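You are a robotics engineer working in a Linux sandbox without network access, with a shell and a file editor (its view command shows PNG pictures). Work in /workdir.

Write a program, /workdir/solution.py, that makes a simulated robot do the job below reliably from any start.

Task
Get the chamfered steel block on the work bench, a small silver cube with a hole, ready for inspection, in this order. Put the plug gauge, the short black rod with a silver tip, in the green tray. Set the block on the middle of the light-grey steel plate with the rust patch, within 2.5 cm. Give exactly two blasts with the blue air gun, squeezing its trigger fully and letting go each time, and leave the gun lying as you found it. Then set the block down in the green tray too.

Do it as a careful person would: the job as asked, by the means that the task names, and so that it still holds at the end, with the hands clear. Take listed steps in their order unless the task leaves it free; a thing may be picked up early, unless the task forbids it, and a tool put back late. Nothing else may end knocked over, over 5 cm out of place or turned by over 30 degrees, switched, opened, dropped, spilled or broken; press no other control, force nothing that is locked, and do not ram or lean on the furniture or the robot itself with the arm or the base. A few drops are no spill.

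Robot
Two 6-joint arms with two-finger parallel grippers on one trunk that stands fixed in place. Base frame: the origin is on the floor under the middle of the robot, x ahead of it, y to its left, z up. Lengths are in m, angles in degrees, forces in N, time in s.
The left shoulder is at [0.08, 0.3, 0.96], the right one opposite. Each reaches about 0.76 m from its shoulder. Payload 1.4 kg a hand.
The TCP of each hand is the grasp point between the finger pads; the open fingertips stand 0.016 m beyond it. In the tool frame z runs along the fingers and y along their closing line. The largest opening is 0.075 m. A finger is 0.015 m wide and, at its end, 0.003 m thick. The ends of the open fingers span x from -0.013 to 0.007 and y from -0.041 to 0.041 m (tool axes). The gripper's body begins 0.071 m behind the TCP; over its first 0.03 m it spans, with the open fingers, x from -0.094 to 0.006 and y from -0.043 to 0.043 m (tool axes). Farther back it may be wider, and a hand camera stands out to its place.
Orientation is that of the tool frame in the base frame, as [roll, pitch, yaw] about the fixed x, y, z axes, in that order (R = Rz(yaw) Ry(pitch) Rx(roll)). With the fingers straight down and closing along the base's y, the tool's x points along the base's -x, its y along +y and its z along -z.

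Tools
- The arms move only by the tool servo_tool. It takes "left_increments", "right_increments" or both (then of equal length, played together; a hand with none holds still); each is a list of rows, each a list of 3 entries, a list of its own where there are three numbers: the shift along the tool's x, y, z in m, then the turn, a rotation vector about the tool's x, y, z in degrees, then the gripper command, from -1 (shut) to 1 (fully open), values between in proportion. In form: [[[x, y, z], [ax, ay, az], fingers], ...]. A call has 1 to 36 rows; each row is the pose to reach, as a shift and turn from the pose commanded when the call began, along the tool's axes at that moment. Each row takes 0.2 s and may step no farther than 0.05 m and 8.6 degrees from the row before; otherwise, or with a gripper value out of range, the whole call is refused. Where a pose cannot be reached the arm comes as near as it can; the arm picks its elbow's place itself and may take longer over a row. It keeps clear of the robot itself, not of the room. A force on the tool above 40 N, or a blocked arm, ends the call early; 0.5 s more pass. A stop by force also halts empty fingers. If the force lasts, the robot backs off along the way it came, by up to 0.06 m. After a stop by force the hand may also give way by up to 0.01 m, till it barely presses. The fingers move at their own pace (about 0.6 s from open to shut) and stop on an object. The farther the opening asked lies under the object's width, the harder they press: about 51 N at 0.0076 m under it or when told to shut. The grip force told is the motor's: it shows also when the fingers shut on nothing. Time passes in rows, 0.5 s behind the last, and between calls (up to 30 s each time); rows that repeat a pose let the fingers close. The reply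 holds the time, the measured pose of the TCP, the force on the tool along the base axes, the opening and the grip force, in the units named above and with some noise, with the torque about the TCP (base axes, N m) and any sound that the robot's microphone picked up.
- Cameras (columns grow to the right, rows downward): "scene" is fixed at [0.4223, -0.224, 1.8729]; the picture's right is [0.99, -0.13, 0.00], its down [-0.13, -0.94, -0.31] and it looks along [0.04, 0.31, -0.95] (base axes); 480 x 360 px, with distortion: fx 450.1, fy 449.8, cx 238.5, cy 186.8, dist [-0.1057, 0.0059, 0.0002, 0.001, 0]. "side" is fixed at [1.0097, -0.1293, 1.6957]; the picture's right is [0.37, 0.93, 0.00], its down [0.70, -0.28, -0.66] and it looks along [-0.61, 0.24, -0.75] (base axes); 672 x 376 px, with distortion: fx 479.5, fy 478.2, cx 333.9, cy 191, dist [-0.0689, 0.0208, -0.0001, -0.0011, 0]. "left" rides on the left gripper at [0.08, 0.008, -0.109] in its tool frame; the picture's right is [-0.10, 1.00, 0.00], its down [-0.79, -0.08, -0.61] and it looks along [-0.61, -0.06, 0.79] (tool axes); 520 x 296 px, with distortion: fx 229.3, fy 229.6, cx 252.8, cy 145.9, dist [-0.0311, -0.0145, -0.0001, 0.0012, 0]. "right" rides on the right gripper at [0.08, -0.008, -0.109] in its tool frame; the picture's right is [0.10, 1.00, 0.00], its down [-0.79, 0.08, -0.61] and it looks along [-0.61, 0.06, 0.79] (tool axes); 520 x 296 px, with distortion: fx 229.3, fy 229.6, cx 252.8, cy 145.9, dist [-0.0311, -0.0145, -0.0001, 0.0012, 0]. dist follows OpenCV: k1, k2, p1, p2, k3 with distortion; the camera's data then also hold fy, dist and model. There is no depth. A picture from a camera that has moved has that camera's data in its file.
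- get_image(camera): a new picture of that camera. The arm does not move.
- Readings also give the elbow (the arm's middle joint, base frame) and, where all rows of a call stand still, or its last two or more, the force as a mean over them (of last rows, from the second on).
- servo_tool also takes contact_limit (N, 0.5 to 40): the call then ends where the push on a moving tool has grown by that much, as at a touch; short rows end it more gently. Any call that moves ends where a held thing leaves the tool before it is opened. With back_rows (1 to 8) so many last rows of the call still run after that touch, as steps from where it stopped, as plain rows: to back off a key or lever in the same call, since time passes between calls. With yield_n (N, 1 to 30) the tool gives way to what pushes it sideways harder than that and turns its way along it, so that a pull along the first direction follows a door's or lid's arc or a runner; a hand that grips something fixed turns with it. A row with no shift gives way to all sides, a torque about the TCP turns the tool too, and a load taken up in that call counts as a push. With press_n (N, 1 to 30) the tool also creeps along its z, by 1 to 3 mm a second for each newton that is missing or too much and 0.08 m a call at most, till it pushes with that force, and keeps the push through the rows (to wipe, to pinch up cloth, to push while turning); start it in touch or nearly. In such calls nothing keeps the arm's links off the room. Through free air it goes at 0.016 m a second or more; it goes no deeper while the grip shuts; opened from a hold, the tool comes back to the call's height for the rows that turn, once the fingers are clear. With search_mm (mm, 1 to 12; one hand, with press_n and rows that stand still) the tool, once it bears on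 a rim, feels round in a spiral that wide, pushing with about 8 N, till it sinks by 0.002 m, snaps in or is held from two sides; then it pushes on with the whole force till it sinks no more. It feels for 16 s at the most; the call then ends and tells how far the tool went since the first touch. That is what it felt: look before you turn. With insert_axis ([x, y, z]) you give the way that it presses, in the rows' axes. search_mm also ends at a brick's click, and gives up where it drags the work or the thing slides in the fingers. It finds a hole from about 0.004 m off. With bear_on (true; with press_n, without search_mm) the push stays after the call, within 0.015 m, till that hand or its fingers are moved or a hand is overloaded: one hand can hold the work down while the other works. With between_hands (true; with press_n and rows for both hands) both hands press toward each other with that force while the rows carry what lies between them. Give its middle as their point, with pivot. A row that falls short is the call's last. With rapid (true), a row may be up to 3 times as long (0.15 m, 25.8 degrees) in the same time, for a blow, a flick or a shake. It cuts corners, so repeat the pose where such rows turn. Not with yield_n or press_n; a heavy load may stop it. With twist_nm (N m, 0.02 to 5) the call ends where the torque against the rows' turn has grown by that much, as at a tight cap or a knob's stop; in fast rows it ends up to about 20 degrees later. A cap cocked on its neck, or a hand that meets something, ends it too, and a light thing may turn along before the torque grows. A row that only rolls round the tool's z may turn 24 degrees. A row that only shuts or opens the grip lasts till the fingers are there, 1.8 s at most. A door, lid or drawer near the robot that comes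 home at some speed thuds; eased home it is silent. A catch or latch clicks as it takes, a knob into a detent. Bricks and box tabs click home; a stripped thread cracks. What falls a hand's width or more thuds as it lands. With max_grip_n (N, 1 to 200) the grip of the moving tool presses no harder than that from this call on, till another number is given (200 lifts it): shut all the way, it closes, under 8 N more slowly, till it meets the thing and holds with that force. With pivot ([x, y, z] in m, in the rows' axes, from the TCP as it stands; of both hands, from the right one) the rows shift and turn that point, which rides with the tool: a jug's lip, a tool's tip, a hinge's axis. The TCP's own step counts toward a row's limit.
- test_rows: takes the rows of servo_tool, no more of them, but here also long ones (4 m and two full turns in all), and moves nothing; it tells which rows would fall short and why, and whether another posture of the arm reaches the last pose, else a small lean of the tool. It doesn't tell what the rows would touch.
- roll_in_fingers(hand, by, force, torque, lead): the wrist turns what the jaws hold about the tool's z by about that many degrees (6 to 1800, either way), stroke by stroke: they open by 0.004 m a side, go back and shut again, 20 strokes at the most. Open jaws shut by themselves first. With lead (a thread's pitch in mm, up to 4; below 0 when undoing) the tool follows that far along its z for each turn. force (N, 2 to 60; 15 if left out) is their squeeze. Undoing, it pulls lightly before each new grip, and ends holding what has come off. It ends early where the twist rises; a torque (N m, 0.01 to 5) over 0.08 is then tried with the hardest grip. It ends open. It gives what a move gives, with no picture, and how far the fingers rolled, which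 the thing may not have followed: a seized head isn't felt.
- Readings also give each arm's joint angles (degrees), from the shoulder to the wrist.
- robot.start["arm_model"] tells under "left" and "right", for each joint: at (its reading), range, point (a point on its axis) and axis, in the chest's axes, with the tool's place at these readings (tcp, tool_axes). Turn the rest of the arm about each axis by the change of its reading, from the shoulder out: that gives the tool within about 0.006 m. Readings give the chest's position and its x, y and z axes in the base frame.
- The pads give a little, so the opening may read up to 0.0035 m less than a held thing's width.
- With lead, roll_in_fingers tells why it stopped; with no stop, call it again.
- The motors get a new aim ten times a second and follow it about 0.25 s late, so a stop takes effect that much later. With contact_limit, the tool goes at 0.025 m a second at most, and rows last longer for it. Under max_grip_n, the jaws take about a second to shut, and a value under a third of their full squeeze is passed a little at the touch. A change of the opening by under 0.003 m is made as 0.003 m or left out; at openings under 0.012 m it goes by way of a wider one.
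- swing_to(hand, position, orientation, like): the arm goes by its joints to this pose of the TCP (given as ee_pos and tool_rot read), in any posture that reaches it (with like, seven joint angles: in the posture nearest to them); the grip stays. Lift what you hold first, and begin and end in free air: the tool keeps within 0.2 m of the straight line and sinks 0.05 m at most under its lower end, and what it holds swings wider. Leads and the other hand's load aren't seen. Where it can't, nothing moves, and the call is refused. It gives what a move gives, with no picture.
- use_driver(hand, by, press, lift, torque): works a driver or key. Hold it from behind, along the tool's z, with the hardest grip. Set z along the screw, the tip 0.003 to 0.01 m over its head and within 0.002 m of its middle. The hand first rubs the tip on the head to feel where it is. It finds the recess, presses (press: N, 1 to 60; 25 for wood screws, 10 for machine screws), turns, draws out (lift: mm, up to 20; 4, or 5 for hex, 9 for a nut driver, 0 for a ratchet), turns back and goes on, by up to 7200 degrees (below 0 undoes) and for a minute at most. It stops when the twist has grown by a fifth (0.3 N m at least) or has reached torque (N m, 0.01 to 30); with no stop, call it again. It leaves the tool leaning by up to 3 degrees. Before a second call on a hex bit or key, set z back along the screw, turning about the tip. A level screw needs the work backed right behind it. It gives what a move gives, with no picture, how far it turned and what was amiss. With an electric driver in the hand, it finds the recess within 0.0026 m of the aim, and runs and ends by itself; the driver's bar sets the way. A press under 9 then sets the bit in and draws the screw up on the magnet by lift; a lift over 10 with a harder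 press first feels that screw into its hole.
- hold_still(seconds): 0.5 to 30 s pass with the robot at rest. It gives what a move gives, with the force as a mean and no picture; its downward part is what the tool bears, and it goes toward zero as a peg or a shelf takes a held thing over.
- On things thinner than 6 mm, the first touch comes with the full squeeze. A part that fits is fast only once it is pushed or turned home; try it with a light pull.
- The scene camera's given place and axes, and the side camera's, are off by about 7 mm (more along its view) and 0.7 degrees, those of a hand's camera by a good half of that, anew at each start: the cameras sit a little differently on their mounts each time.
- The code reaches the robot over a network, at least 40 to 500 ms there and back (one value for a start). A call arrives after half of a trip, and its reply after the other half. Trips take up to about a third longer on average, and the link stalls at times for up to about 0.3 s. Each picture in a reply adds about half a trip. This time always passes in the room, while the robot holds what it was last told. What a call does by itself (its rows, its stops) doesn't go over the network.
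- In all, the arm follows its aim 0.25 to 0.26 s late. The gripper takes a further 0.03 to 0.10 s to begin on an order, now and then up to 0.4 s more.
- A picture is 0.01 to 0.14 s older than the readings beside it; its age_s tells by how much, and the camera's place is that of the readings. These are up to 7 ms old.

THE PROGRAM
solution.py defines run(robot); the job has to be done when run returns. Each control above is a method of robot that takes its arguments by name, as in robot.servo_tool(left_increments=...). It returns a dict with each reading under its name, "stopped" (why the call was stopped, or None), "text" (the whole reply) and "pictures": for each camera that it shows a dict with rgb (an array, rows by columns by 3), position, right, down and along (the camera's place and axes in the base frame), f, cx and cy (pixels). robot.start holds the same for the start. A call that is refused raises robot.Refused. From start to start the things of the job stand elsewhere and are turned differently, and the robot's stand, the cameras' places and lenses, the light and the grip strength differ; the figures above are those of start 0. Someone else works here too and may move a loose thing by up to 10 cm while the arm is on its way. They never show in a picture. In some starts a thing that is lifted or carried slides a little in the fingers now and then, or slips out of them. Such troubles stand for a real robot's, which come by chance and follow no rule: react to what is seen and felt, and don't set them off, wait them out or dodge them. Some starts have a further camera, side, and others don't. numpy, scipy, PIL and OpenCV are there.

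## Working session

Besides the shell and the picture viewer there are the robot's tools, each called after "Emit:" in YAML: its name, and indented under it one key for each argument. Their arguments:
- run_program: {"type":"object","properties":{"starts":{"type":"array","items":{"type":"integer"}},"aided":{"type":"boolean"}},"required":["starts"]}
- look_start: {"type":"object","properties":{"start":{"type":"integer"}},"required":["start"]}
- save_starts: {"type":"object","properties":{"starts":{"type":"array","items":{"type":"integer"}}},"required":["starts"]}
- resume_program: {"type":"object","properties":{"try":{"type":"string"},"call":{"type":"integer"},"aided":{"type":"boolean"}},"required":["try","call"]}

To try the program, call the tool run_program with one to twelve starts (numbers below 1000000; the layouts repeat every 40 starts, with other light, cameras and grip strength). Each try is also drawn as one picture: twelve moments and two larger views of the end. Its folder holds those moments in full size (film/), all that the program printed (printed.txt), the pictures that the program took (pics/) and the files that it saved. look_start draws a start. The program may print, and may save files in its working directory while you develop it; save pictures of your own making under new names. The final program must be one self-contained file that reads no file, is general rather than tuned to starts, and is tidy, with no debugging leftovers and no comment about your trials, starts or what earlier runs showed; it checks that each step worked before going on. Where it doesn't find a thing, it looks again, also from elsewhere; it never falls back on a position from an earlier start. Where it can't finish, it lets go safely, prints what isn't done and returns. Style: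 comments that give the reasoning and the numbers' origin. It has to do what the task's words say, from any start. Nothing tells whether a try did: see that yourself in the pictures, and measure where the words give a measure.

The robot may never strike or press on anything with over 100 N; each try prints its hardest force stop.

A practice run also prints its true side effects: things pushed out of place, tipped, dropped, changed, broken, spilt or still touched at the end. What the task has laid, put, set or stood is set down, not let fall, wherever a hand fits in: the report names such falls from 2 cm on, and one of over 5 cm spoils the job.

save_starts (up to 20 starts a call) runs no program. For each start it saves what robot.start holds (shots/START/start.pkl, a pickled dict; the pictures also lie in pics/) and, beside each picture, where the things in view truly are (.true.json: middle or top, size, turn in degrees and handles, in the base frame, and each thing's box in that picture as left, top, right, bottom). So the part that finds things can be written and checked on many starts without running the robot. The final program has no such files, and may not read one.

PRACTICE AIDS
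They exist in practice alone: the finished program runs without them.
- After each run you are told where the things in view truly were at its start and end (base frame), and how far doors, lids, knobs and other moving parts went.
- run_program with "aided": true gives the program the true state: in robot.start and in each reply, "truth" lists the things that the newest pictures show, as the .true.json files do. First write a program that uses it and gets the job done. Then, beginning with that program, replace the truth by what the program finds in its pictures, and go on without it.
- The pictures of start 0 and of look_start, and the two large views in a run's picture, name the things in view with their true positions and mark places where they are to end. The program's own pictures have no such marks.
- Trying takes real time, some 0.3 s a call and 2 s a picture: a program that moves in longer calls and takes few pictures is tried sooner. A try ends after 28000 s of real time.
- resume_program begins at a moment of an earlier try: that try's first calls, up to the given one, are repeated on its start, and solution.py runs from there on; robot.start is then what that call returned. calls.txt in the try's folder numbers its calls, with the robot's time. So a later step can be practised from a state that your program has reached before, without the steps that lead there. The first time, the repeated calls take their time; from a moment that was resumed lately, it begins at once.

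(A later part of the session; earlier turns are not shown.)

```bash
cd /workdir; cat src/p3_arm.py src/p4_hand.py
```

```text
# ---------------------------------------------------------------------------------------------
# The arm's geometry
# ---------------------------------------------------------------------------------------------

@dataclass
class Pose:
    """A place with its axes as columns, or an array of many."""
    at: np.ndarray
    axes: np.ndarray

    def __getitem__(self, index):
        return Pose(self.at[index], self.axes[index])

    def to_map(self, points):
        return self.at[..., None, :] + np.asarray(points, float) @ np.swapaxes(self.axes, -1, -2)

    def shifted(self, shift):
        return Pose(self.at + shift, self.axes)

    def backed(self, distance):
        """Drawn back along the fingers."""
        return self.shifted(-distance * self.axes[..., 2])

    def towards(self, other, share):
        turned = Rotation.from_rotvec(share * rotation_vector(other.axes @ self.axes.T)).as_matrix()
        return Pose(self.at + share * (other.at - self.at), turned @ self.axes)

    def angle_to(self, other):
        return float(np.linalg.norm(rotation_vector(other.axes @ self.axes.T)))


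def tool_axes(heading, tilt, roll=0.0):
    """Fingers tilted from straight down towards a heading; without roll they close level."""
    return turn(2, heading) @ turn(1, np.pi - np.asarray(tilt)) @ turn(2, roll)


class Linkage:
    """Closed-form kinematics, with the sizes taken from the robot's arm model.

    A turntable carries three links in an upright plane, and then a wrist that yaws and rolls.
    The six joints are counted so that all are 0 with the arm stretched straight up.
    """

    def __init__(self, start, side):
        model = start["arm_model"][side]
        points = np.array(model["point"]) + start["chest position"]
        turntable, shoulder, _, elbow, pitch, on_yaw_axis, on_roll_axis = points
        roll_axis = np.array(model["axis"][6])
        wrist = on_roll_axis + roll_axis * (roll_axis @ (on_yaw_axis - on_roll_axis))
        links = np.diff([shoulder, elbow, pitch, wrist], axis=0)
        self.lengths = np.linalg.norm(links, axis=1)
        self.base = np.array([*turntable[:2], shoulder[2]])
        self.shoulder_offset = np.linalg.norm(shoulder - self.base)
        self.tool = np.array(model["tool_axes"]) @ (np.array(model["tcp"]) + start["chest position"] - wrist)
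        # The forearm is cranked, so the elbow is straight at a reading above zero.
        crank = model["at"][3] * DEG - np.arccos(links[0] @ links[1] / (self.lengths[0] * self.lengths[1]))
        ranges = np.delete(np.array(model["range"]), 2, axis=0) * DEG
        self.ranges = ranges + np.array([0, 0, -crank, crank, -np.pi / 2, 0])[:, None]

    def forward(self, joints):
        leans = np.cumsum(joints[1:4])
        table = turn(2, joints[0])
        wrist = self.base + table @ [self.shoulder_offset + self.lengths @ np.sin(leans), 0,
                                     self.lengths @ np.cos(leans)]
        axes = table @ turn(1, leans[-1]) @ turn(0, joints[4]) @ turn(2, joints[5])
        return Pose(wrist + axes @ self.tool, axes)

    def inverse(self, pose, least_bend=0.0):
        """The joints, and how much reach is to spare with the elbow bent by `least_bend`.

        A pose beyond that reach is drawn in level, keeping its height and its axes.
        """
        wrist = pose.at - pose.axes @ self.tool - self.base
        heading = np.arctan2(wrist[..., 1], wrist[..., 0])
        local = turn(2, -heading) @ pose.axes
        lean = np.arctan2(local[..., 0, 2], local[..., 2, 2]) % (2 * np.pi)
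        yaw = -np.arcsin(local[..., 1, 2])
        roll = np.arctan2(local[..., 1, 0], local[..., 1, 1])
        upper, fore, short = self.lengths
        out = np.hypot(wrist[..., 0], wrist[..., 1]) - self.shoulder_offset - short * np.sin(lean)
        up = wrist[..., 2] - short * np.cos(lean)
        longest = upper ** 2 + fore ** 2 + 2 * upper * fore * np.cos(least_bend)
        spare = np.sqrt(np.maximum(longest - up ** 2, 0)) - out
        out = out + np.minimum(spare, 0)
        bend = np.arccos(np.clip((out ** 2 + up ** 2 - upper ** 2 - fore ** 2) / (2 * upper * fore), -1, 1))
        shoulder = np.arctan2(out, up) - np.arctan2(fore * np.sin(bend), upper + fore * np.cos(bend))
        return np.stack([heading, shoulder, bend, lean - shoulder - bend, yaw, roll], -1), spare

    def reachable(self, pose):
        """The nearest pose that the arm's controller takes without complaint."""
        joints, _ = self.inverse(pose, least_bend=10 * DEG)
        return self.forward(np.clip(joints, self.ranges[:, 0] + DEG, self.ranges[:, 1] - DEG))


# The gripper in its tool frame. A finger's back lies this far behind its pad, from root to tip.
OPEN = 0.075
FINGER_Z = np.array([-66, -52, -46, -38, -30, -22, -15, -8, 0, 7, 14]) * MM
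FINGER_BACK = np.array([23, 23, 20.2, 16.8, 13.5, 10.1, 7.1, 5.3, 4.0, 2.7, 1.5]) * MM
FINGER_FRONT = 0.007  # x of the face that is turned to the hand camera
FINGER_END = 0.016


def finger_corners(opening, side):
    """Points whose hull is one finger; it widens away from the camera towards its root."""
    return np.array([(x, side * (opening / 2 + y), z)
                     for z, back, far in [(FINGER_END, 0.002, -0.008), (-0.052, 0.023, -0.04), (-0.071, 0.023, -0.05)]
                     for x in (FINGER_FRONT, far) for y in (0, back)])


# ---------------------------------------------------------------------------------------------
# A hand that knows where it is
# ---------------------------------------------------------------------------------------------

def grain(grey, usable, fine):
    """The fine pattern of a picture with light and shade taken out, at even contrast."""
    usable = usable.astype(np.float32)

    def blurred(image, width):
        return (cv2.GaussianBlur(image * usable, (0, 0), width)
                / np.maximum(cv2.GaussianBlur(usable, (0, 0), width), 1e-3))

    pattern = blurred(grey, fine) - blurred(grey, 7)
    return pattern / np.sqrt(blurred(pattern ** 2, 10) + 1e-4) * usable


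def match_grain(view, rays, scene, things, reach, half):
    """Spots of the bench top, the pixels at which a hand's view shows them, and how surely.

    The scene picture is redrawn as the hand should see it. Patches of that, `half` pixels to
    each side, are then sought in the real view up to `reach` pixels away.
    """
    directions = rays @ view.axes.T
    per_drop = 1 / np.maximum(-directions[..., 2], 1e-3)
    ground = view.position + directions * (per_drop * (view.position[2] - BENCH))[..., None]
    bare, bare_in_scene = view.clear.copy(), scene.clear.copy()
    for thing in things:
        if thing.kind is TRAY:  # its stained floor serves as well as the bench
            inside = (abs(thing.to_own(ground)[..., :2]) < TRAY_OUTSIDE).all(-1)
            ground -= directions * (inside * per_drop * (TRAY_FLOOR - BENCH))[..., None]
        for part in thing.kind.solids:
            view.cover(bare, thing.to_map(part.vertices), 3)
            scene.cover(bare_in_scene, thing.to_map(part.vertices), 2)
    in_scene = scene.project(ground)
    near = np.linalg.norm(ground - view.position, axis=2) < 0.8
    usable = near & (bare > 0) & (pick_pixels(bare_in_scene, in_scene) > 0)
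    seen = cv2.copyMakeBorder(grain(view.grey, usable, 1.5), *[reach] * 4, cv2.BORDER_CONSTANT)
    drawn = grain(pick_pixels(scene.grey, in_scene), usable, 1.0)
    rows, columns = usable.shape
    matches = []
    for row, column in grid(np.arange(half, rows - half, 10), np.arange(half, columns - half, 10)):
        patch = np.s_[row - half:row + half + 1, column - half:column + half + 1]
        if not usable[row, column] or usable[patch].mean() < 0.8:
            continue
        area = seen[row - half:row + half + 1 + 2 * reach, column - half:column + half + 1 + 2 * reach]
        likeness = cv2.matchTemplate(area, drawn[patch], cv2.TM_CCOEFF_NORMED)
        _, best, _, (i, j) = cv2.minMaxLoc(likeness)
        if best > 0.4 and 0 < i < 2 * reach and 0 < j < 2 * reach:
            # A parabola through the peak and its neighbours gives fractions of a pixel.
            before, after = likeness[[j, j - 1], [i - 1, i]], likeness[[j, j + 1], [i + 1, i]]
            fraction = (before - after) / (2 * (before - 2 * best + after) - 1e-9)
            matches.append([*ground[row, column], *(fraction + [column + i - reach, row + j - reach]), best])
    matches = np.reshape(matches, (-1, 6))
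    return matches[:, :3], matches[:, 3:5], matches[:, 5]


class Hand:
    """One arm with its gripper and camera. It is given poses in the map's frame.

    The readings' error is kept as six joint offsets and a shift of the map, in a Kalman filter
    that each picture of the hand camera updates.
    """

    # At first: joints good to 2.5 degrees, and the map to the scene camera's 7 mm and 0.7 degrees
    # at 1 m. From one picture to the next, posture and load change the error by a tenth of that.
    FIRST_DOUBT = np.array([2.5 * DEG] * 6 + [0.014] * 3)
    DRIFT = FIRST_DOUBT / 10
    MOUNT_SHIFTS = grid(*[span(0.010, 0.001)] * 3)

    def __init__(self, robot, side):
        self.robot, self.side = robot, side
        self.linkage = Linkage(robot.start, side)
        self.errors = np.zeros(9)
        self.doubt = np.diag(self.FIRST_DOUBT ** 2)
        self.fingers = 1.0
        self.take(robot.start)
        self.aim, self.aim_is_guess = self.read, False
        camera = View(robot.start["pictures"][side])
        self.rays = camera.rays()
        self.mount = Pose(self.read.axes.T @ (camera.position - self.read.at), self.read.axes.T @ camera.axes)
        self.mount_votes = np.zeros(len(self.MOUNT_SHIFTS))
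        self.mount_shift = np.zeros(3)

    # Readings

    def take(self, reply):
        self.read = Pose(np.array(reply[f"{self.side}_ee_pos"], float),
                         Rotation.from_euler("xyz", reply[f"{self.side}_tool_rot"], degrees=True).as_matrix())
        self.opening = reply[f"{self.side}_opening"]
        self.reply = reply

    def in_map(self, read, errors):
        return self.linkage.forward(self.linkage.inverse(read)[0] + errors[:6]).shifted(errors[6:])

    def as_read(self, pose):
        joints, _ = self.linkage.inverse(pose.shifted(-self.errors[6:]))
        return self.linkage.forward(joints - self.errors[:6])

    @property
    def pose(self):
        return self.in_map(self.read, self.errors)

    # Looking

    def look(self, scene, things):
        """Take a picture and learn from it. Returns the view, placed in the map, and whether
        the bench was recognised in it."""
        self.take(self.robot.hold_still(seconds=0.6))
        return self.learn(View(self.robot.get_image(camera=self.side)["pictures"][self.side]), scene, things)

    def learn(self, view, scene, things):
        axes = view.axes @ self.mount.axes.T
        read = Pose(view.position - axes @ self.mount.at, axes)
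        if self.opening > OPEN - 0.003:
            self.find_fingers(view.placed(self.mount.at, self.mount.axes))
        on_tool = view.placed(self.mount.at + self.mount_shift, self.mount.axes)
        for side in (-1, 1):
            on_tool.cover(view.clear, finger_corners(self.opening, side), 3)
        on_tool.cover(view.clear, grid([0.006, -0.094], [-0.043, 0.043], [-0.1, -0.06]), 3)

        def placed(errors):
            pose = self.in_map(read, errors)
            return view.placed(pose.to_map([on_tool.position])[0], pose.axes @ on_tool.axes)

        known = self.find_self(placed, scene, things)
        return placed(self.errors), known

    def find_fingers(self, view):
        """The camera sits some millimetres off its given place; the open fingers' backs show it."""
        z = np.linspace(-0.058, 0.014, 37)
        for side in (-1, 1):
            back = side * (self.opening / 2 + np.interp(z, FINGER_Z, FINGER_BACK))
            points = np.column_stack([np.full_like(z, FINGER_FRONT), back, z])
            along = np.gradient(view.project(points) @ [1, 1j])
            direction = field_direction("dark", -side * 1j * along)
            seen = pick_pixels(view.fields["dark"], view.project(points - self.MOUNT_SHIFTS[:, None]))
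            self.mount_votes += (seen * direction).sum(-1).mean(-1)
        self.mount_shift = self.MOUNT_SHIFTS[self.mount_votes.argmax()]

    def find_self(self, placed, scene, things):
        """Fit the errors to ever closer matches of the bench's grain."""
        prior = np.linalg.inv(self.doubt + np.diag(self.DRIFT ** 2))
        errors = self.errors
        # 36 pixels cover 6 degrees and a centimetre. Once the errors are known, a third will do.
        lost = np.allclose(errors, 0)
        for reach, half, spread in [(36 if lost else 14, 20, 3.0), (8, 16, 1.0), (4, 14, 0.7), (3, 14, 0.7)]:
            spots, pixels, likeness = match_grain(placed(errors), self.rays, scene, things, reach, half)
            if len(spots) < 10:
                return False
            miss = pixels - placed(errors).project(spots)
            if reach > 8:  # a wide search gives many false matches: start from the largest flock
                apart = np.linalg.norm(miss - miss[:, None], axis=2)
                miss = miss - miss[(apart < 5).sum(1).argmax()]
            for _ in range(8):
                expected = placed(errors).project(spots)
                slope = np.stack([placed(errors + step).project(spots) - expected
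                                  for step in 1e-5 * np.eye(9)], -1) / 1e-5
                # Patches overlap and share their faults, so each counts as good to 2 pixels only.
                weight = (likeness / 2) ** 2 / (1 + (miss ** 2).sum(1) / spread ** 2)
                information = prior + np.einsum("n,nij,nik->jk", weight, slope, slope)
                pull = np.einsum("n,nij,ni->j", weight, slope, pixels - expected) + prior @ (self.errors - errors)
                errors = errors + np.linalg.solve(information, pull)
                miss = pixels - placed(errors).project(spots)
        self.count = (np.linalg.norm(miss, axis=1) < 1.5).sum()
        # Chance alone brings up to about 40 patches into line.
        if self.count < 50:
            return False
        self.errors, self.doubt = errors, np.linalg.inv(information)
        return True

    # Moving

    def drive(self, aims, **options):
        """Command these poses, one to a row. Returns why the robot stopped early, if it did."""
        while aims:
            rows = [[(self.aim.axes.T @ (aim.at - self.aim.at)).tolist(),
                     (rotation_vector(self.aim.axes.T @ aim.axes) / DEG).tolist(), self.fingers]
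                    for aim in aims[:36]]
            self.take(self.robot.servo_tool(**{f"{self.side}_increments": rows}, **options))
            if self.reply["stopped"]:
                self.aim, self.aim_is_guess = self.read, True
                return self.reply["stopped"]
            # A row that falls short is a call's last; the rest are sent again from there.
            short = re.search(r"out of reach.*?row (\d+)", self.reply["text"])
            done = int(short[1]) if short else len(rows)
            self.aim, aims = aims[done - 1], aims[done:]
        return None

    def steer(self, aims, **options):
        """Like drive, but the poses are kept within reach and cut into rows of legal length."""
        rows = [self.aim]
        for aim in map(self.linkage.reachable, aims):
            last = rows[-1]
            count = int(max(np.linalg.norm(aim.at - last.at) / 0.045, aim.angle_to(last) / (8 * DEG))) + 1
            rows += [last.towards(aim, piece / count) for piece in range(1, count + 1)]
        return self.drive(rows[1:], **options)

    def move(self, *poses, speed=0.15):
        """Go through these poses on straight lines.

        The soft arm rests some way off its command. That lead is kept up, so that it is the
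        hand which arrives at the pose, not the command.
        """
        lead_at, lead_axes = self.aim.at - self.read.at, self.read.axes.T @ self.aim.axes
        aims, last = [], self.pose
        for pose in poses:
            # Rows of 0.2 s, turning by 6 degrees at the most.
            count = int(max(np.linalg.norm(pose.at - last.at) / (0.2 * speed), last.angle_to(pose) / (6 * DEG))) + 1
            for piece in range(1, count + 1):
                read = self.as_read(last.towards(pose, piece / count))
                aims.append(Pose(read.at + lead_at, read.axes @ lead_axes))
            last = pose
        return self.steer(aims)

    def settle(self, pose, within=0.003, tries=4):
        """Take up what friction and load have left over."""
        for _ in range(tries):
            if np.linalg.norm(self.pose.at - pose.at) < within and self.pose.angle_to(pose) < 1.5 * DEG:
                break
            stopped = self.move(pose, speed=0.05)
            if stopped:
                return stopped
        return None

    def rise(self, pose):
        """Go up to a pose. A load first has to bend the arm, by up to 3 cm, before it follows."""
        for _ in range(6):
            stopped = self.move(pose, speed=0.08) if self.pose.at[2] < pose.at[2] - 0.003 else None
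            if stopped:
                return stopped
        return None

    @property
    def sag(self):
        """How far the hand hangs under its command; negative where it rests on something."""
        return self.aim.at[2] - self.read.at[2]

    def bear_down(self, pose, depth):
        """Sink towards a pose and past it, until the command lies `depth` under the resting hand."""
        for _ in range(14):
            before = self.pose.at[2]
            step = np.clip(self.sag + depth, 0.005, 0.012)
            stopped = self.move(pose.shifted(UP * (before - step - pose.at[2])), speed=0.04)
            if stopped or (self.sag < -depth and before - self.pose.at[2] < step / 2):
                return stopped
        return "nothing was felt under the hand"

    def slide_in(self, pose, way):
        """From a rest on something, go this way sideways, bearing down, till the hand drops to the pose."""
        along = way / np.linalg.norm(way)
        for _ in range(16):
            here = self.pose.at
            beyond = along @ (here - pose.at)
            if here[2] < pose.at[2] + 0.004 or beyond > 0.005:
                break
            sink = np.clip(self.sag + 0.025, 0, 0.012)
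            stopped = self.move(pose.shifted((beyond + 0.004) * along + (here[2] - sink - pose.at[2]) * UP), speed=0.02)
            if stopped:
                return stopped
        return None

    def relax(self):
        """Take the push off whatever the hand rests on."""
        self.steer([self.aim.towards(self.read, share) for share in (0.3, 0.6, 0.9)])

    def set_fingers(self, opening):
        self.fingers = 2 * opening / OPEN - 1
        self.drive([self.aim])
        heard = self.reply["text"]
        self.take(self.robot.hold_still(seconds=0.5))
        return heard + self.reply["text"]

    def posture(self, heading, radius, height, tilt):
        """A pose with the whole arm in one upright plane."""
        at = self.linkage.base + radius * np.array([np.cos(heading), np.sin(heading), 0])
        return Pose(np.array([at[0], at[1], height]), tool_axes(heading, tilt))

    def bearing(self, at):
        return np.arctan2(at[..., 1] - self.linkage.base[1], at[..., 0] - self.linkage.base[0])

    def park(self, swing=20 * DEG):
        """Up over the tallest things, and back beside the trunk, out of the scene camera's way."""
        parked = self.posture(swing if self.side == "left" else -swing, 0.30, 1.05, 15 * DEG)
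        here = self.pose
        if np.linalg.norm(here.at - parked.at) > 0.04:
            self.move(here.shifted(UP * max(0.0, 1.01 - here.at[2])), parked)
        if self.aim_is_guess:  # folded up like this, the arm rests within 3 mm of its command
            self.aim, self.aim_is_guess = self.read, False
```

```bash
cd /workdir; cat src/p5_plan.py
```

```text
# ---------------------------------------------------------------------------------------------
# Choosing poses
# ---------------------------------------------------------------------------------------------

APPROACH = 0.085  # a hand comes in along its fingers from this far; from there it sees what it is after

# The bench is nearly as high as the shoulders, so the farther a thing lies, the flatter the hand
# has to be. Beyond 58 degrees its camera would touch the bench.
TILTS = np.array([30, 35, 40, 44, 48, 52, 55, 58]) * DEG

BODY_POINTS = grid(np.linspace(-0.094, 0.006, 5), np.linspace(-0.043, 0.043, 5), [-0.071, -0.1, -0.13])
CAMERA_POINTS = grid(span(0.011, 0.011), span(0.011, 0.011), [-0.022, -0.011, 0])  # a cube behind its lens


def finger_points(opening, shut):
    """Points in the space that the fingers sweep between two openings, for one opening or many."""
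    z, across, outward, side = grid(np.array([16, 10, 4, -3, -10, -25, -40, -55, -70]) * MM,
                                    [0, 0.5, 1], [0, 0.5, 1], [-1, 1]).T
    x = FINGER_FRONT + across * (np.interp(z, [-0.071, FINGER_END], [-0.05, -0.010]) - FINGER_FRONT)
    back = np.asarray(opening)[..., None] / 2 + np.interp(z, FINGER_Z, FINGER_BACK)
    return np.stack(np.broadcast_arrays(x, side * (shut / 2 + outward * (back - shut / 2)), z), -1)


def body_room(hand, poses, things):
    """How near the gripper's body and camera come to the bench or to a thing."""
    points = poses.to_map(np.vstack([BODY_POINTS, hand.mount.to_map(CAMERA_POINTS)]))
    return np.min([points[..., 2] - BENCH] + [thing.distance(points) for thing in things], axis=0).min(-1)


def finger_room(poses, fingers, things, level):
    """How near the fingers come to whatever stands higher than the level that they work on."""
    points = poses.to_map(fingers)
    distances = [thing.distance(points) for thing in things if thing.top > level + MM]
    return np.min([np.ones(points.shape[:-1])] + distances, axis=0).min(-1)


def want(value, ample):
    """0 where a value is ample, rising to 1 as it runs out."""
    return (1 - np.minimum(value, ample) / ample) ** 2


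def pose_costs(hand, poses, fingers, things, level):
    """Costs for being short of reach or of room; infinite for poses that can't be taken."""
    joints, spare = hand.linkage.inverse(poses.shifted(-hand.errors[6:]), 13 * DEG + max(hand.errors[2], 0))
    read, ranges = joints - hand.errors[:6], hand.linkage.ranges
    able = (spare > 0) & ((read > ranges[:, 0] + 6 * DEG) & (read < ranges[:, 1] - 6 * DEG)).all(-1)
    costs = np.full(len(able), np.inf)
    if able.any():
        fingers = np.broadcast_to(fingers, (len(able),) + fingers.shape[-2:])[able]
        body = np.minimum(*[body_room(hand, poses[able].backed(back), things) for back in (0, 0.025)])
        tips = np.minimum(*[finger_room(poses[able].backed(back), fingers, things, level) for back in (0, 0.025)])
        # The hand gets to within about 4 mm of a pose.
        costs[able] = np.where((body > 0.005) & (tips > 0.002),
                               want(spare[able], 0.025) + 4 * want(np.minimum(body, tips), 0.02)
                               + 10 * want(tips, 0.006), np.inf)
    return costs


def tip_drop(tilt):
    """How far the fingertips' lowest corner lies under the TCP."""
    return FINGER_END * np.cos(tilt) + FINGER_FRONT * np.sin(tilt)


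def ahead(heading):
    return np.stack([np.cos(heading), np.sin(heading), np.zeros_like(heading)], -1)


def grasp_poses(at, heading, tilt, short, height):
    """The TCP lies `short` before a point and `height` above it."""
    offset = UP * np.asarray(height)[..., None] - ahead(heading) * np.asarray(short)[..., None]
    return Pose(at + offset, tool_axes(heading, tilt))


def grasps(thing):
    """Poses and openings for taking the block or the gauge, with their costs.

    Either one turns into line with the closing fingers, so these may come a little askew.
    """
    if thing.kind is BLOCK:
        side, askew, tilt, short, height, opening = grid(
            np.arange(4) * np.pi / 2, span(16 * DEG, 8 * DEG), TILTS, [0.004, 0.009, 0.014],
            [0.008, 0.012, 0.016, 0.020, 0.024], [OPEN, 0.060]).T
        poses = grasp_poses(thing.vertices.mean(0), thing.yaw + side + askew, tilt, short, height)
        slack = (opening - abs(poses.axes[..., 1] @ (thing.vertices - thing.vertices.mean(0)).T).max(1) * 2) / 2
        costs = (askew / (14 * DEG)) ** 2 + ((short - 0.004) / 0.009) ** 2 + ((height - 0.008) / 0.007) ** 2
    else:
        # Best by the handle near the rod's middle; in a narrow place by an end, or off its axis.
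        side, askew, tilt, along, aside, opening = grid(
            [0, np.pi], span(24 * DEG, 6 * DEG), TILTS, [-0.012, -0.034, 0.034],
            span(0.003, 0.003), [0.055, 0.034, 0.025, 0.018]).T
        at = thing.to_map(np.column_stack([along, aside, 0 * along]))
        poses = grasp_poses(at, thing.yaw + side + askew, tilt, 0.006, tip_drop(tilt) + 0.002)
        slack = opening / 2 - np.where(along > 0, 0.006, 0.009) - abs(aside) - 0.012 * abs(np.sin(askew))
        costs = (askew / (18 * DEG)) ** 2 + 2 * (abs(along) > 0.02) + 100 * abs(aside)
    costs = costs + ((tilt - TILTS[0]) / 0.4) ** 2 + 4 * want(slack, 0.014) + 10 * want(slack, 0.005)
    return poses[slack > 0], opening[slack > 0], costs[slack > 0]


def release_opening(kind):
    return kind.width + 0.022


def carried(pose, thing, spot, swing):
    """Where a hand that has taken a thing at this pose must go to turn it and put it on a spot."""
    hold = pose.axes.T @ (thing.foot - pose.at) * [1, 0, 1]  # the fingers draw it into their middle
    axes = turn(2, swing) @ pose.axes
    return Pose(spot - axes @ hold, axes)


def places(hand, kind, target, things):
    """Spots and headings at which a thing may be set down on the plate or in the tray, with costs."""
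    if target.kind is PLATE:
        spots = grid(span(0.008, 0.004), span(0.008, 0.004), [PLATE_TOP - BENCH])
        costs = (np.linalg.norm(spots[:, :2], axis=1) / 0.007) ** 2
    else:
        spots = grid(span(0.09, 0.015), span(0.06, 0.015), [TRAY_FLOOR - BENCH])
        # The side by the plate is the shorter way, and keeps the hand off the vice on the other side.
        plate = next(thing for thing in things if thing.kind is PLATE)
        costs = 5 * np.linalg.norm(target.to_map(spots) - plate.at, axis=1)
    index, swing = grid(np.arange(len(spots)), span(40 * DEG, 10 * DEG)).T
    spots, costs = target.to_map(spots)[index.astype(int)], costs[index.astype(int)]
    headings = hand.bearing(spots) + swing
    rim = Pose(spots, turn(2, headings)).to_map(kind.solids[0].vertices * [1, 1, 0] + 0.005 * UP)
    rim = np.concatenate([rim, (rim + np.roll(rim, 1, 1)) / 2], 1)
    room = np.min([thing.distance(rim).min(-1) for thing in things if thing.kind is not PLATE], axis=0)
    costs = np.where(room > 0.012, costs + 2 * want(room, 0.035) + 0.3 * swing ** 2, np.inf)
    return spots, headings, costs


@dataclass
class Plan:
    cost: float
    hand: Hand
    grasp: Pose
    opening: float
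    spot: np.ndarray   # where the middle of the thing's underside is to go
    swing: float       # by how much the hand turns it on the way
    slide: np.ndarray = None  # the way that the fingers go sideways into the grasp, if they do


def plan_transfer(hands, thing, target, things, keep_free=None):
    """The best way to take a thing to the target, well away from the spot `keep_free`, or None.

    The hand keeps its tilt on the way, so that the thing lands as flat as it lay.
    """
    others = [other for other in things if other.kind is not thing.kind]
    poses, openings, grasp_costs = grasps(thing)
    tilts = np.arccos(-poses.axes[:, 2, 2])
    closing = finger_points(openings, np.where(thing.kind is BLOCK, BLOCK.width, 0.012))
    releasing = finger_points(release_opening(thing.kind), thing.kind.width)
    plans = []
    for hand in hands:
        costs = grasp_costs + pose_costs(hand, poses, closing, others, thing.at[2])
        spots, headings, spot_costs = places(hand, thing.kind, target, others)
        if keep_free is not None:
            spot_costs = spot_costs + 30 * want(np.linalg.norm(spots - keep_free, axis=1), 0.10)
        if target.kind is PLATE:
            # The hand on the tray's side has to take it up again, so leave it square to that hand.
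            tray = next(other for other in others if other.kind is TRAY)
            next_hand = min(hands, key=lambda other: np.linalg.norm(other.linkage.base - tray.at))
            askew = wrap(headings - next_hand.bearing(spots), np.pi / 2 if thing.kind is BLOCK else np.pi)
            spot_costs = spot_costs + 3 * askew ** 2
        for tilt in TILTS:
            best = np.where(np.isclose(tilts, tilt), costs, np.inf).argmin()
            if costs[best] + spot_costs.min() >= min([plan.cost for plan in plans], default=np.inf):
                continue
            swings = headings - np.arctan2(*poses.axes[best, 1::-1, 2])
            totals = costs[best] + spot_costs + pose_costs(
                hand, carried(poses[best], thing, spots, swings), releasing, others, spots[0, 2])
            place = totals.argmin()
            if np.isfinite(totals[place]):
                plans.append(Plan(totals[place], hand, poses[best], openings[best], spots[place], swings[place]))
    return min(plans, key=lambda plan: plan.cost, default=None)


def plan_prise(hands, gauge, things, keep_free):
    """For a gauge that has fallen between plate and tray, with no room for a finger beside it.

    The fingers come down with one on the gauge and one on the plate, and slide away from the
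    plate till they drop in. On the way one shoves the light tray aside by about 2 cm, and the
    other steps off the plate's edge and rolls the gauge along.
    """
    plate, tray = [next(thing for thing in things if thing.kind is kind) for kind in (PLATE, TRAY)]
    aside = ahead(np.array(gauge.yaw + np.pi / 2))
    aside *= np.sign(aside @ (gauge.at - plate.at))
    shoved = replace(tray, at=tray.at + 0.025 * aside)
    plan = plan_transfer(hands, replace(gauge, at=gauge.at + 0.009 * aside), shoved,
                         [shoved if thing is tray else thing for thing in things], keep_free)
    if not plan:
        return None
    length = aside @ (plan.grasp.at - gauge.at) + plan.opening / 2 + 0.003
    return replace(plan, cost=plan.cost + 4, slide=length * aside)


def carrying_poses(hand, thing, taken, placed, things):
    """The ends of the lowest level path that clears everything by 15 mm.

    The lower a thing is carried, the less far it falls if it slips.
    """
    path = [taken.towards(placed, share) for share in np.linspace(0, 1, 50)]
    path = Pose(np.array([pose.at for pose in path]), np.array([pose.axes for pose in path]))
    track = path.at * [1, 1, 0] + BENCH * UP
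    passed = [other.top for other in things if other.distance(track).min() < 0.06]
    height = max(passed + [thing.foot[2]]) + taken.at[2] - thing.foot[2] + 0.015
    while body_room(hand, Pose(track + (height - BENCH) * UP, path.axes), things).min() < 0.015:
        height += 0.003
    return [pose.shifted(UP * (height - pose.at[2])) for pose in (taken, placed)]


def plan_drag(hands, block, things):
    """For a block that no hand can grip where it lies: a hand, its pose, and the way to draw it.

    Rolled on its side, with its camera out of the way, a hand can lie flatter and so reach farther.
    The tip of its lower finger then presses on the middle of the block's top.
    """
    hand = min(hands, key=lambda other: np.linalg.norm(other.linkage.base - block.at))
    side, swing, tilt = grid([-1, 1], span(16 * DEG, 8 * DEG), np.arange(60, 81, 2) * DEG).T
    axes = tool_axes(hand.bearing(block.at) + swing, tilt, -side * 70 * DEG)
    tips = np.column_stack([FINGER_FRONT + 0 * side, side * (OPEN / 2 + 0.002), 0.015 + 0 * side])
    poses = Pose(block.to_map(UP * BLOCK.height) - np.einsum("nij,nj->ni", axes, tips), axes)
    fingers = finger_points(OPEN, OPEN)
    costs = pose_costs(hand, poses, fingers, things, BENCH) + ((tilt - 60 * DEG) / (14 * DEG)) ** 2 + swing ** 2
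    pose = poses[costs.argmin()]
    heading, length = grid(hand.bearing(block.at) + span(105 * DEG, 15 * DEG), [0.02, 0.035, 0.05]).T
    ways = -ahead(heading) * length[:, None]
    rim = np.vstack([block.vertices, (block.vertices + np.roll(block.vertices, 1, 0)) / 2])
    swept = rim + np.linspace(0, 1, 6)[:, None, None, None] * ways[:, None]
    room = np.min([thing.distance(swept).min(-1) for thing in things], axis=0)
    # At 0.62 m from the turntable, with 35 mm free all round, the block is easy to grip.
    too_far = np.maximum(np.linalg.norm((block.at + ways - hand.linkage.base)[:, :2], axis=1) - 0.62, 0)
    way_costs = (150 * too_far + 6 * want(room[-1], 0.035) + 10 * length
                 + pose_costs(hand, Pose(pose.at + ways, np.tile(pose.axes, (len(ways), 1, 1))), fingers, things, BENCH))
    way_costs[room.min(0) < np.minimum(room[0], 0.006) - MM] = np.inf
    return (hand, pose, ways[way_costs.argmin()]) if np.isfinite(costs.min() + way_costs.min()) else None


def plan_squeeze(hands, gun, things):
    """The hand and pose for pinching trigger and handle of the gun where it lies, or None.

    The fingers close near the trigger's end, where it has the most leverage. As they open, the
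    trigger stays flat against its finger, so the gun ends up unturned if they come at the angle
    of the trigger's face.
    """
    askew, tilt = grid(np.array([-18, -12, -6, 0, 6]) * DEG, TILTS).T
    poses = grasp_poses(gun.to_map([0.056, 0.012, 0]), gun.yaw + 35 * DEG + askew, tilt, 0.004, tip_drop(tilt) + 0.003)
    others = [other for other in things if other is not gun]
    choices = []
    for hand in hands:
        costs = (pose_costs(hand, poses, finger_points(OPEN, 0.04), others, BENCH)
                 + 4 * want(body_room(hand, poses, [gun]), 0.02) + (askew / (6 * DEG)) ** 2 + ((tilt - TILTS[0]) / 0.4) ** 2)
        choices += [(cost, hand, poses[index]) for index, cost in enumerate(costs) if np.isfinite(cost)]
    return min(choices, key=lambda choice: choice[0])[1:] if choices else None
```

```bash
cd /workdir; cat src/p6_job.py
```

```text
# ---------------------------------------------------------------------------------------------
# The job
# ---------------------------------------------------------------------------------------------

class Upset(Exception):
    """A step didn't go as planned. It is begun again after a fresh look."""


def unhindered(stopped):
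    if stopped:
        raise Upset(stopped)


class Job:
    KINDS = (PLATE, TRAY, GUN, GAUGE, BLOCK)  # what may lie underneath is found first
    TRAVEL = BENCH + 0.13                     # an empty hand passes over the vice at this height

    def __init__(self, robot):
        self.robot = robot
        self.hands = [Hand(robot, side) for side in ("left", "right")]
        self.scene = None
        self.things = {}
        self.backdrops = {}
        self.doubted = None  # the thing that last seemed to have been moved
        self.blasts = 0

    def all_but(self, kind=None):
        return [thing for thing in self.things.values() if thing.kind is not kind]

    # Finding things

    def scene_view(self):
        return View(self.robot.get_image(camera="scene")["pictures"]["scene"])

    def fit(self, view, thing):
        if thing.kind in (BLOCK, GAUGE):
            supports = [self.things[kind] for kind in self.KINDS[:self.KINDS.index(thing.kind)] if kind in self.things]
            for _ in range(2):  # if it lies higher than thought, it is nearer along the line of sight
                level, sight = thing.at[2], view.position - thing.at
                thing = rested(thing, supports)
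                thing = refine(view, replace(thing, at=thing.at + sight * [1, 1, 0] * (thing.at[2] - level) / sight[2]))
            return thing
        return refine(view, thing)

    def find(self, view, kind):
        """Look for a thing where it was last, and then everywhere."""
        backdrop = self.backdrops.get(kind) if view is self.scene else None
        bonus = 0.25 * backdrop.presence(view) if backdrop else np.zeros_like(view.grey)

        def merit(fit):
            under = bonus[view.silhouette(fit)]
            return fit.score + under.sum() / max(under.size, 1)

        last = self.things.get(kind)
        fits = [self.fit(view, last)] if last else []
        if not fits or merit(fits[0]) < kind.least or fits[0].score < last.score - 0.08:
            fits += [self.fit(view, guess) for guess in likely_places(view, kind, bonus)]
        best = max(fits, key=merit)
        if merit(best) < kind.least:
            return False
        self.things[kind] = best
        if backdrop:
            backdrop.update(view, best)
        else:
            self.backdrops[kind] = Backdrop(self.scene, best)
        return True

    def survey(self):
        """Draw the hands back and find all things in a new picture."""
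        for swing in (20 * DEG, 50 * DEG):
            for hand in self.hands:
                hand.park(swing)
            self.scene = self.scene_view()
            missing = [kind for kind in self.KINDS if not self.find(self.scene, kind)]
            if not missing:
                return
        raise Unfinished(f"the {missing[0].name} is nowhere to be seen")

    def calibrate(self, hand):
        """From here the hand camera sees a wide stretch of bench."""
        for swing in np.array([0, 15, -15, 30, -30]) * DEG:
            hand.move(hand.posture(hand.bearing(self.things[PLATE].at) + swing, 0.5, BENCH + 0.14, 35 * DEG))
            if hand.look(self.scene, self.all_but())[1]:
                return hand.park()
        raise Unfinished(f"the {hand.side} hand doesn't recognise the bench")

    def confirm(self, hand, thing):
        """Check that a thing is still where the hand is heading.

        A steep hand sees the thing well but may hide it from the scene camera; a flat one sees
        little more than its side, but leaves it in view from above.
        """
        view, _ = hand.look(self.scene, self.all_but())
        fit = best_fit(view, thing, 0.012, 0.001, span(8 * DEG, 2 * DEG))
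        if fit.score > 0.52 and gap(fit, thing) < 0.009:
            return
        fit = refine(self.scene_view(), thing)
        if fit.score > 0.75 * thing.score and gap(fit, thing) < 0.004:
            return
        # If the last alarm turned out false, it is merely hard to see from here.
        if not (self.doubted and self.doubted.kind is thing.kind and gap(self.doubted, thing) < 0.004):
            self.doubted = thing
            raise Upset(f"the {thing.kind.name} isn't where it was")

    # Steps

    def come_to(self, hand, pose, thing, opening=OPEN):
        """Bring the hand to a pose by a thing. The last stretch goes one way only, since the
        joints' friction throws the hand off by up to a centimetre whenever they turn back."""
        hover = pose.backed(APPROACH)
        unhindered(hand.move(hover.shifted(UP * max(self.TRAVEL - hover.at[2], 0.02))))
        for back in (APPROACH, 0.04):
            unhindered(hand.move(pose.backed(back), speed=0.1))
            self.confirm(hand, thing)
        if opening < OPEN:
            hand.set_fingers(opening)
        for back in (0.022, 0.010, 0, 0, 0):
            goal = pose.backed(back)
            if np.linalg.norm(hand.pose.at - goal.at) > 0.004 or hand.pose.angle_to(goal) > 1.5 * DEG:
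                unhindered(hand.move(goal, speed=0.05))
            # In free air, friction holds the hand 15 mm above its command at the most.
            if hand.sag < -0.025 and hand.pose.at[2] > pose.at[2] + 0.006:
                raise Upset("the fingers came down on something")

    def withdraw(self, hand):
        """Go straight up, so that the fingers don't scrape along what they have let go, and open."""
        hand.rise(hand.pose.shifted(0.045 * UP))
        if hand.fingers < 1:
            hand.set_fingers(OPEN)

    def let_go(self, hand, kind):
        """Open the fingers, but first set down what they may still hold."""
        if hand.fingers == -1:
            if hand.opening > 0.008:
                hand.bear_down(hand.pose, 0.014)
                hand.relax()
            hand.set_fingers(min(max(release_opening(kind), hand.opening + 0.015), OPEN))

    def carry(self, plan, thing):
        hand = plan.hand
        if plan.slide is None:
            self.come_to(hand, plan.grasp, thing, plan.opening)
        else:
            self.come_to(hand, plan.grasp.shifted(0.02 * UP - plan.slide), thing, plan.opening)
            unhindered(hand.bear_down(plan.grasp.shifted(-plan.slide), 0.02))
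            unhindered(hand.slide_in(plan.grasp, plan.slide))
            hand.relax()
        hand.set_fingers(0)
        # The gauge's tip is 5 mm thinner than its handle; a leaning block is up to 14 mm wider.
        if not -0.009 < hand.opening - thing.kind.width < (0.016 if thing.kind is BLOCK else 0.004):
            raise Upset(f"the fingers didn't close on the {thing.kind.name}")
        placed = carried(hand.pose, thing, plan.spot, plan.swing)
        start, end = carrying_poses(hand, thing, hand.pose, placed, self.all_but(thing.kind))
        unhindered(hand.rise(start))
        unhindered(hand.move(end))
        unhindered(hand.settle(end, within=0.012))
        unhindered(hand.move(placed.shifted(0.008 * UP), speed=0.05))
        self.things[thing.kind] = replace(thing, at=plan.spot, yaw=thing.yaw + plan.swing)
        unhindered(hand.bear_down(placed, 0.012))
        hand.relax()
        hand.set_fingers(min(max(release_opening(thing.kind), hand.opening + 0.015), OPEN))

    def drag(self, hand, pose, way):
        """Draw the block along the bench with one fingertip on its top."""
        self.come_to(hand, pose.shifted(0.012 * UP), self.things[BLOCK])
        unhindered(hand.bear_down(pose, 0.045))
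        pressed = hand.pose
        count = int(np.linalg.norm(way) / 0.012) + 1
        for piece in range(1, count + 1):
            unhindered(hand.move(pressed.shifted(way * piece / count), speed=0.03))
            if hand.pose.at[2] < pressed.at[2] - 0.005:  # the finger is sliding over the edge
                break
        hand.relax()

    def put(self, kind, target):
        drags = 0
        for _ in range(10):
            if self.rests(kind, target):
                return
            thing = self.things[kind]
            keep_free = self.block_spot() if kind is GAUGE else None
            plan = plan_transfer(self.hands, thing, self.things[target], self.all_but(), keep_free)
            if kind is GAUGE and thing.at[2] < TRAY_FLOOR:
                plans = filter(None, [plan, plan_prise(self.hands, thing, self.all_but(), keep_free)])
                plan = min(plans, key=lambda plan: plan.cost, default=None)
            if not plan and target is TRAY and not self.rests(kind, PLATE):  # the other hand may pass it on
                plan = plan_transfer(self.hands, thing, self.things[PLATE], self.all_but())
            pull = None
            if kind is BLOCK and thing.at[2] < TRAY_FLOOR and (not plan or (plan.cost > 7 and drags < 3)):
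                pull = plan_drag(self.hands, thing, self.all_but(BLOCK))
            if not plan and not pull:
                raise Unfinished(f"no hand can take the {kind.name} to the {target.name}")
            hand = pull[0] if pull else plan.hand
            try:
                if pull:
                    drags += 1
                    self.drag(*pull)
                else:
                    self.carry(plan, thing)
            except Upset as upset:
                print(f"Looking again: {upset}")
            self.let_go(hand, kind)
            self.withdraw(hand)
            self.survey()
        if not self.rests(kind, target):
            raise Unfinished(f"the {kind.name} won't stay on the {target.name}")

    def block_spot(self):
        """Where in the tray the block will best be set down."""
        hand = min(self.hands, key=lambda hand: np.linalg.norm(hand.linkage.base - self.things[TRAY].at))
        at = self.things[PLATE].to_map([0, 0, PLATE.height])
        plan = plan_transfer(self.hands, Thing(BLOCK, at, hand.bearing(at)), self.things[TRAY], self.all_but(GAUGE))
        return plan.spot if plan else None

    def rests(self, kind, target):
        thing, under = self.things[kind], self.things[target]
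        if target is PLATE:
            return gap(thing, under) < 0.017
        return thing.at[2] < TRAY_FLOOR + MM and (abs(under.to_own(thing.vertices)[:, :2]) < TRAY_OUTSIDE).all()

    def blow(self):
        for _ in range(4):
            plan = plan_squeeze(self.hands, self.things[GUN], self.all_but())
            if not plan:
                raise Unfinished("no hand can get at the air gun's trigger")
            hand, pose = plan
            try:
                self.come_to(hand, pose, self.things[GUN])
                while self.blasts < 2:
                    hand.set_fingers(0)
                    hand.set_fingers(OPEN)
                    self.blasts += 1
            except Upset as upset:
                print(f"Looking again: {upset}")
            self.withdraw(hand)
            self.survey()
            if self.blasts == 2:
                return
        raise Unfinished("the air gun's trigger can't be squeezed")

    def do(self):
        self.survey()
        for hand in self.hands:
            self.calibrate(hand)
        self.put(GAUGE, TRAY)
        self.put(BLOCK, PLATE)
        self.blow()
        self.put(BLOCK, TRAY)


def run(robot):
    job = Job(robot)
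    try:
        job.do()
    except Unfinished as why:
        print("Not done:", why)
```

View /workdir/start0/pics/000_scene.png

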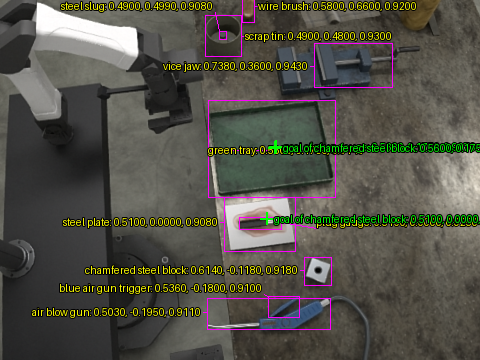

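```bash
cd /workdir/dev; cat t_seq.py t_gauge.py common.py mkcases.py; cat t_plan.py t_find.py; ls ../runs | tr '\n' ' '
```

```text
"""replay the surveys of harness runs through Job.find; prints only scenes in which the gauge has moved"""
import sys,glob,pickle,time
from multiprocessing import Pool
from src import source
exec(source('p9'))
def one(d):
    j=Job.__new__(Job); j.things={}; j.backdrops={}; out=[]; ims=[]; prev=None
    for f in sorted(glob.glob(f'/workdir/runs/{d}/scene*.pkl')):
        D=pickle.load(open(f,'rb')); T={t['name'][-5:]:t for t in D['truth']}
        if max(np.hypot(h[0]-.34,abs(h[1])-.4) for h in D['hand'])>.05 and j.things: continue
        g=T.get('gauge'); key=g and (tuple(np.round(np.array(g['centre'])/.004)),round(g['yaw']/3))
        if key==prev: continue
        first=prev is None; prev=key
        j.scene=v=View(D['pic'])
        for k in Job.KINDS[:4]:
            pres=j.backdrops[k].presence(v) if k in j.backdrops else None
            ok=j.find(v,k)
        if first: off=j.things[PLATE].at[:2]-T['plate']['centre'][:2]; continue
        if not g: continue
        t=j.things[GAUGE]; c=t.vertices.mean(0)
        e=(c[:2]-off-g['centre'][:2])*1000; ye=wrap(t.yaw-(g['yaw']+180)*DEG)/DEG
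        bad=np.abs(e).max()>4.5 or abs(ye)>4.5 or abs(c[2]-g['centre'][2])>.003 or not ok
        out.append((bad,f"{d[:3]}/{d[9:]}/{f[-6:-4]} {'' if ok else 'MISSING '}s{t.score:.2f} e{e.round()} {ye:.0f} z{(c[2]-g['centre'][2])*1000:.0f}"))
        K=4; cc=v.project(np.array(g['centre'])+[*off,0]); M=np.array([[K,0,120-K*cc[0]],[0,K,120-K*cc[1]]])
        im=cv2.warpAffine(v.rgb,M,(240,240),flags=cv2.INTER_CUBIC)[...,::-1].copy()
        pm=np.dstack([cv2.warpAffine((pres*255).astype(np.uint8),M,(240,240))]*3)
        for look,pts,_ in outline(v,t):
            for q in v.project(pts)@M[:,:2].T+M[:,2]: cv2.circle(im,np.round(q).astype(int),1,(0,0,255)); cv2.circle(pm,np.round(q).astype(int),1,(0,0,255))
        cv2.putText(im,out[-1][1].split()[0],(3,14),0,.5,(0,255,255),1)
        if bad: ims.append(np.hstack([im,pm]))
    return out,ims
ds=[d.split('/')[-1] for p in sys.argv[1:] for d in sorted(glob.glob(f'/workdir/runs/{p}'))]
R=Pool(6).map(one,ds); O=[o for r in R for o in r[0]]; I=[i for r in R for i in r[1]][:12]
print(len(O),'fits, bad:'); print('\n'.join(o for b,o in O if b))
if I:
    while len(I)%3: I.append(I[0]*0)
    cv2.imwrite('/workdir/dev/o.png',np.vstack([np.hstack(I[i:i+3]) for i in range(0,len(I),3)]))
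import sys,time,pickle
from multiprocessing import Pool
from src import source
exec(source('p2'))
C=pickle.load(open('cases.pkl','rb'))
def con(v,f):
    L=log_colours(v.rgb,.5)
    h=pick_pixels(L,v.project(f.to_map(grid(np.linspace(-.04,.01,8),[-.004,0,.004],[.012]))[None]))[0]
    t=pick_pixels(L,v.project(f.to_map(grid(np.linspace(.02,.04,5),[-.002,.002],[.012]))[None]))[0]
    tint=lambda c:np.hypot(*(c.mean(0)[[0,2]]-c.mean(0)[1]))
    return f.score,t.mean()-h.mean(),h.mean()-np.median(L),tint(h),tint(t),h.mean(1).std()
def one(c):
    n,p,at,yaw=c; v=View(p)
    t=refine(v,Thing(GAUGE,at,yaw))
    F=[refine(v,c) for c in likely_places(v,GAUGE,0*v.grey,6) if gap(c,t)>.02]
    return con(v,t),[con(v,f) for f in F if gap(f,t)>.02]
R=Pool(2).map(one,C); T=np.array([r[0] for r in R]); W=np.array([w for r in R for w in r[1]]); pickle.dump((T,W),open('tw.pkl','wb'))
np.set_printoptions(precision=2,suppress=True)
print('true',np.percentile(T,[0,5,50,95,100],axis=0)); print('false >.68',(W[:,0]>.68).sum(),np.percentile(W[W[:,0]>.68],[0,5,50,95,100],axis=0))
print(W[np.argsort(-W[:,0])][:12])
import pickle, json, numpy as np, cv2
from PIL import Image
def load(s):
    d=pickle.load(open(f'/workdir/shots/{s}/start.pkl','rb'))
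    T={}
    for c in d['pictures']:
        for t in json.load(open(f'/workdir/shots/{s}/pics/000_{c}.true.json'))['things']:
            if 'top' in t: continue
            T[t['name']]=t
    return d,T
def project(p,X):
    X=np.asarray(X,float)
    R=np.array([p['right'],p['down'],p['along']])
    c=(X-np.asarray(p['position']))@R.T
    x=c[...,0]/c[...,2]; y=c[...,1]/c[...,2]
    k1,k2,p1,p2,k3=p['dist']
    r2=x*x+y*y
    g=1+k1*r2+k2*r2*r2+k3*r2**3
    xd=x*g+2*p1*x*y+p2*(r2+2*x*x); yd=y*g+p1*(r2+2*y*y)+2*p2*x*y
    return np.stack([p['f']*xd+p['cx'],p['fy']*yd+p['cy']],-1)
def ortho(p,c,half,res,z):
    n=int(2*half/res)
    u=(np.arange(n)-n/2+.5)*res
    X=np.stack([c[0]-u[:,None]+0*u[None],c[1]-u[None]+0*u[:,None],np.full((n,n),z)],-1)
    uv=project(p,X).astype(np.float32)
    return cv2.remap(p['rgb'],uv[...,0],uv[...,1],cv2.INTER_CUBIC)
import sys,glob,pickle
from src import source
exec(source('p9'))
from common import load
C=[]
for d in sorted(glob.glob('/workdir/runs/0*')):
    prev=None; off=None
    for f in sorted(glob.glob(d+'/scene*.pkl')):
        D=pickle.load(open(f,'rb')); T={t['name'][-5:]:t for t in D['truth']}
        if max(np.hypot(h[0]-.34,abs(h[1])-.4) for h in D['hand'])>.05 and off is not None: continue
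        g=T.get('gauge'); key=g and (tuple(np.round(np.array(g['centre'])/.004)),round(g['yaw']/3))
        if off is None:
            v=View(D['pic']); off=refine(v,likely_places(v,PLATE,0*v.grey)[0]).at[:2]-T['plate']['centre'][:2]; prev=key; continue
        if key==prev or not g: continue
        prev=key; C.append((d[-12:]+f[-6:-4],D['pic'],np.array([*(g['centre'][:2]+off),g['centre'][2]-.0085]),(g['yaw']+180)*DEG))
for s in range(40):
    d,T=load(s); v=View(d['pictures']['scene']); g=T['plug gauge']
    off=refine(v,likely_places(v,PLATE,0*v.grey)[0]).at[:2]-T['steel plate']['centre'][:2]
    C.append((f'start{s}',d['pictures']['scene'],np.array([*(g['centre'][:2]+off),PLATE_TOP]),(g['yaw']+180)*DEG))
pickle.dump(C,open('cases.pkl','wb')); print(len(C))
import sys,time
from src import source
exec(source('p5'))
from common import load
N={'plug gauge':(GAUGE,180),'chamfered steel block':(BLOCK,0),'steel plate':(PLATE,90),'green tray':(TRAY,0),'air blow gun':(GUN,-2)}
class Rb: pass
def truth(T):
    return {k:Thing(k,np.array([*T[n]['centre'][:2],PLATE_TOP if k is GAUGE else BENCH]),(T[n]['yaw']+dy)*DEG) for n,(k,dy) in N.items()}
def tilt(p): return np.arccos(-p.axes[2,2])/DEG
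def head(p): return np.arctan2(p.axes[1,2],p.axes[0,2])
if __name__=='__main__':
  for s in range(int(sys.argv[1]),int(sys.argv[2])):
    d,T=load(s); rb=Rb(); rb.start=d; H=[Hand(rb,x) for x in('left','right')]; W=truth(T); t0=time.time()
    o=f'{s:2d}'
    for k,t in ((GAUGE,TRAY),(BLOCK,PLATE),(GUN,None),(BLOCK,TRAY)):
        if k is GUN:
            q=plan_squeeze(H,W[GUN],list(W.values())); o+=' | gun '+(f'{q[0].side[0]} t{tilt(q[1]):.0f} {wrap(head(q[1])-W[GUN].yaw)/DEG:3.0f} c{body_room(q[0],q[1],list(W.values()))*1000:3.0f}' if q else 'NONE'); continue
        kf=None
        if k is GAUGE:
            hh=min(H,key=lambda h:np.linalg.norm(h.linkage.base-W[TRAY].at))
            q=plan_transfer(H,Thing(BLOCK,W[PLATE].at+UP*.016,hh.bearing(W[PLATE].at)),W[TRAY],[W[x] for x in (PLATE,TRAY,GUN)]); kf=q and q.spot
        for n in range(5):
            p=plan_transfer(H,W[k],W[t],list(W.values()),kf)
            if p or t is not PLATE: break
            q=plan_drag(H,W[k],[W[x] for x in W if x is not k])
            if not q: break
            o+=f' D{tilt(q[1]):.0f}/{np.linalg.norm(q[2])*1000:.0f}'; W[k]=replace(W[k],at=W[k].at+q[2])
        if p is None:
            o+=' | NONE'; W[k]=Thing(k,W[t].at+UP*.016,.8); continue
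        o+=f' | {p.hand.side[0]} t{tilt(p.grasp):.0f} h{(p.grasp.at[2]-W[k].at[2])*1000:.0f} o{p.opening*1000:.0f} c{p.cost:.1f}'
        W[k]=Thing(k,p.spot,head(p.grasp)+p.swing)
    print(o,round(time.time()-t0),flush=True)
import sys,time
exec(''.join(open(f'/workdir/src/{n}.py').read() for n in ['p0_head','p1_things','p2_see']))
from common import load
N={'plug gauge':(GAUGE,180),'chamfered steel block':(BLOCK,0),'steel plate':(PLATE,90),'green tray':(TRAY,0),'air blow gun':(GUN,0)}
cam=sys.argv[1]
for s in range(int(sys.argv[2]),int(sys.argv[3])):
    d,T=load(s); v=View(d['pictures'][cam]); o=f'{s:2d}'; t0=time.time(); E=[]
    for n,(k,dy) in N.items():
        C=likely_places(v,k)
        for c in C:
            if k is GAUGE and np.hypot(*(c.at[:2]-T['steel plate']['centre'][:2]))<.06: c.at[2]=PLATE_TOP
        F=sorted([refine(v,c) for c in C],key=lambda f:-f.score); f=F[0]
        E.append(((f.at[:2]-T[n]['centre'][:2])*1000,np.degrees(wrap(f.yaw-(T[n]['yaw']+dy)*DEG,k.symmetry)),f.score,next((g.score for g in F if gap(g,f)>.03),0)))
    m=np.median([e[0] for e in E],0)
    for e in E: o+=f' |{e[0][0]-m[0]:4.0f}{e[0][1]-m[1]:4.0f}{e[1]:4.0f} {e[2]:.2f} {e[3]:.2f}'
    print(o,m.round(0),round(time.time()-t0,1),flush=True)
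002_start1 004_start0 005_start0 005_start12 005_start29 006_start0 006_start12 006_start29 006_start41 006_start42 006_start43 006_start45 006_start46 007_start29 008_start29 009_start29 010_start29 011_start0 012_start1 012_start10 012_start11 012_start2 012_start3 012_start5 012_start6 012_start7 012_start8 012_start9 013_start0 013_start11 013_start13 013_start3 013_start5 013_start8 014_start0 014_start5 014_start8 015_start5 015_start8 016_start0 016_start11 016_start5 017_start12 017_start3 017_start31 017_start39 017_start5 
```

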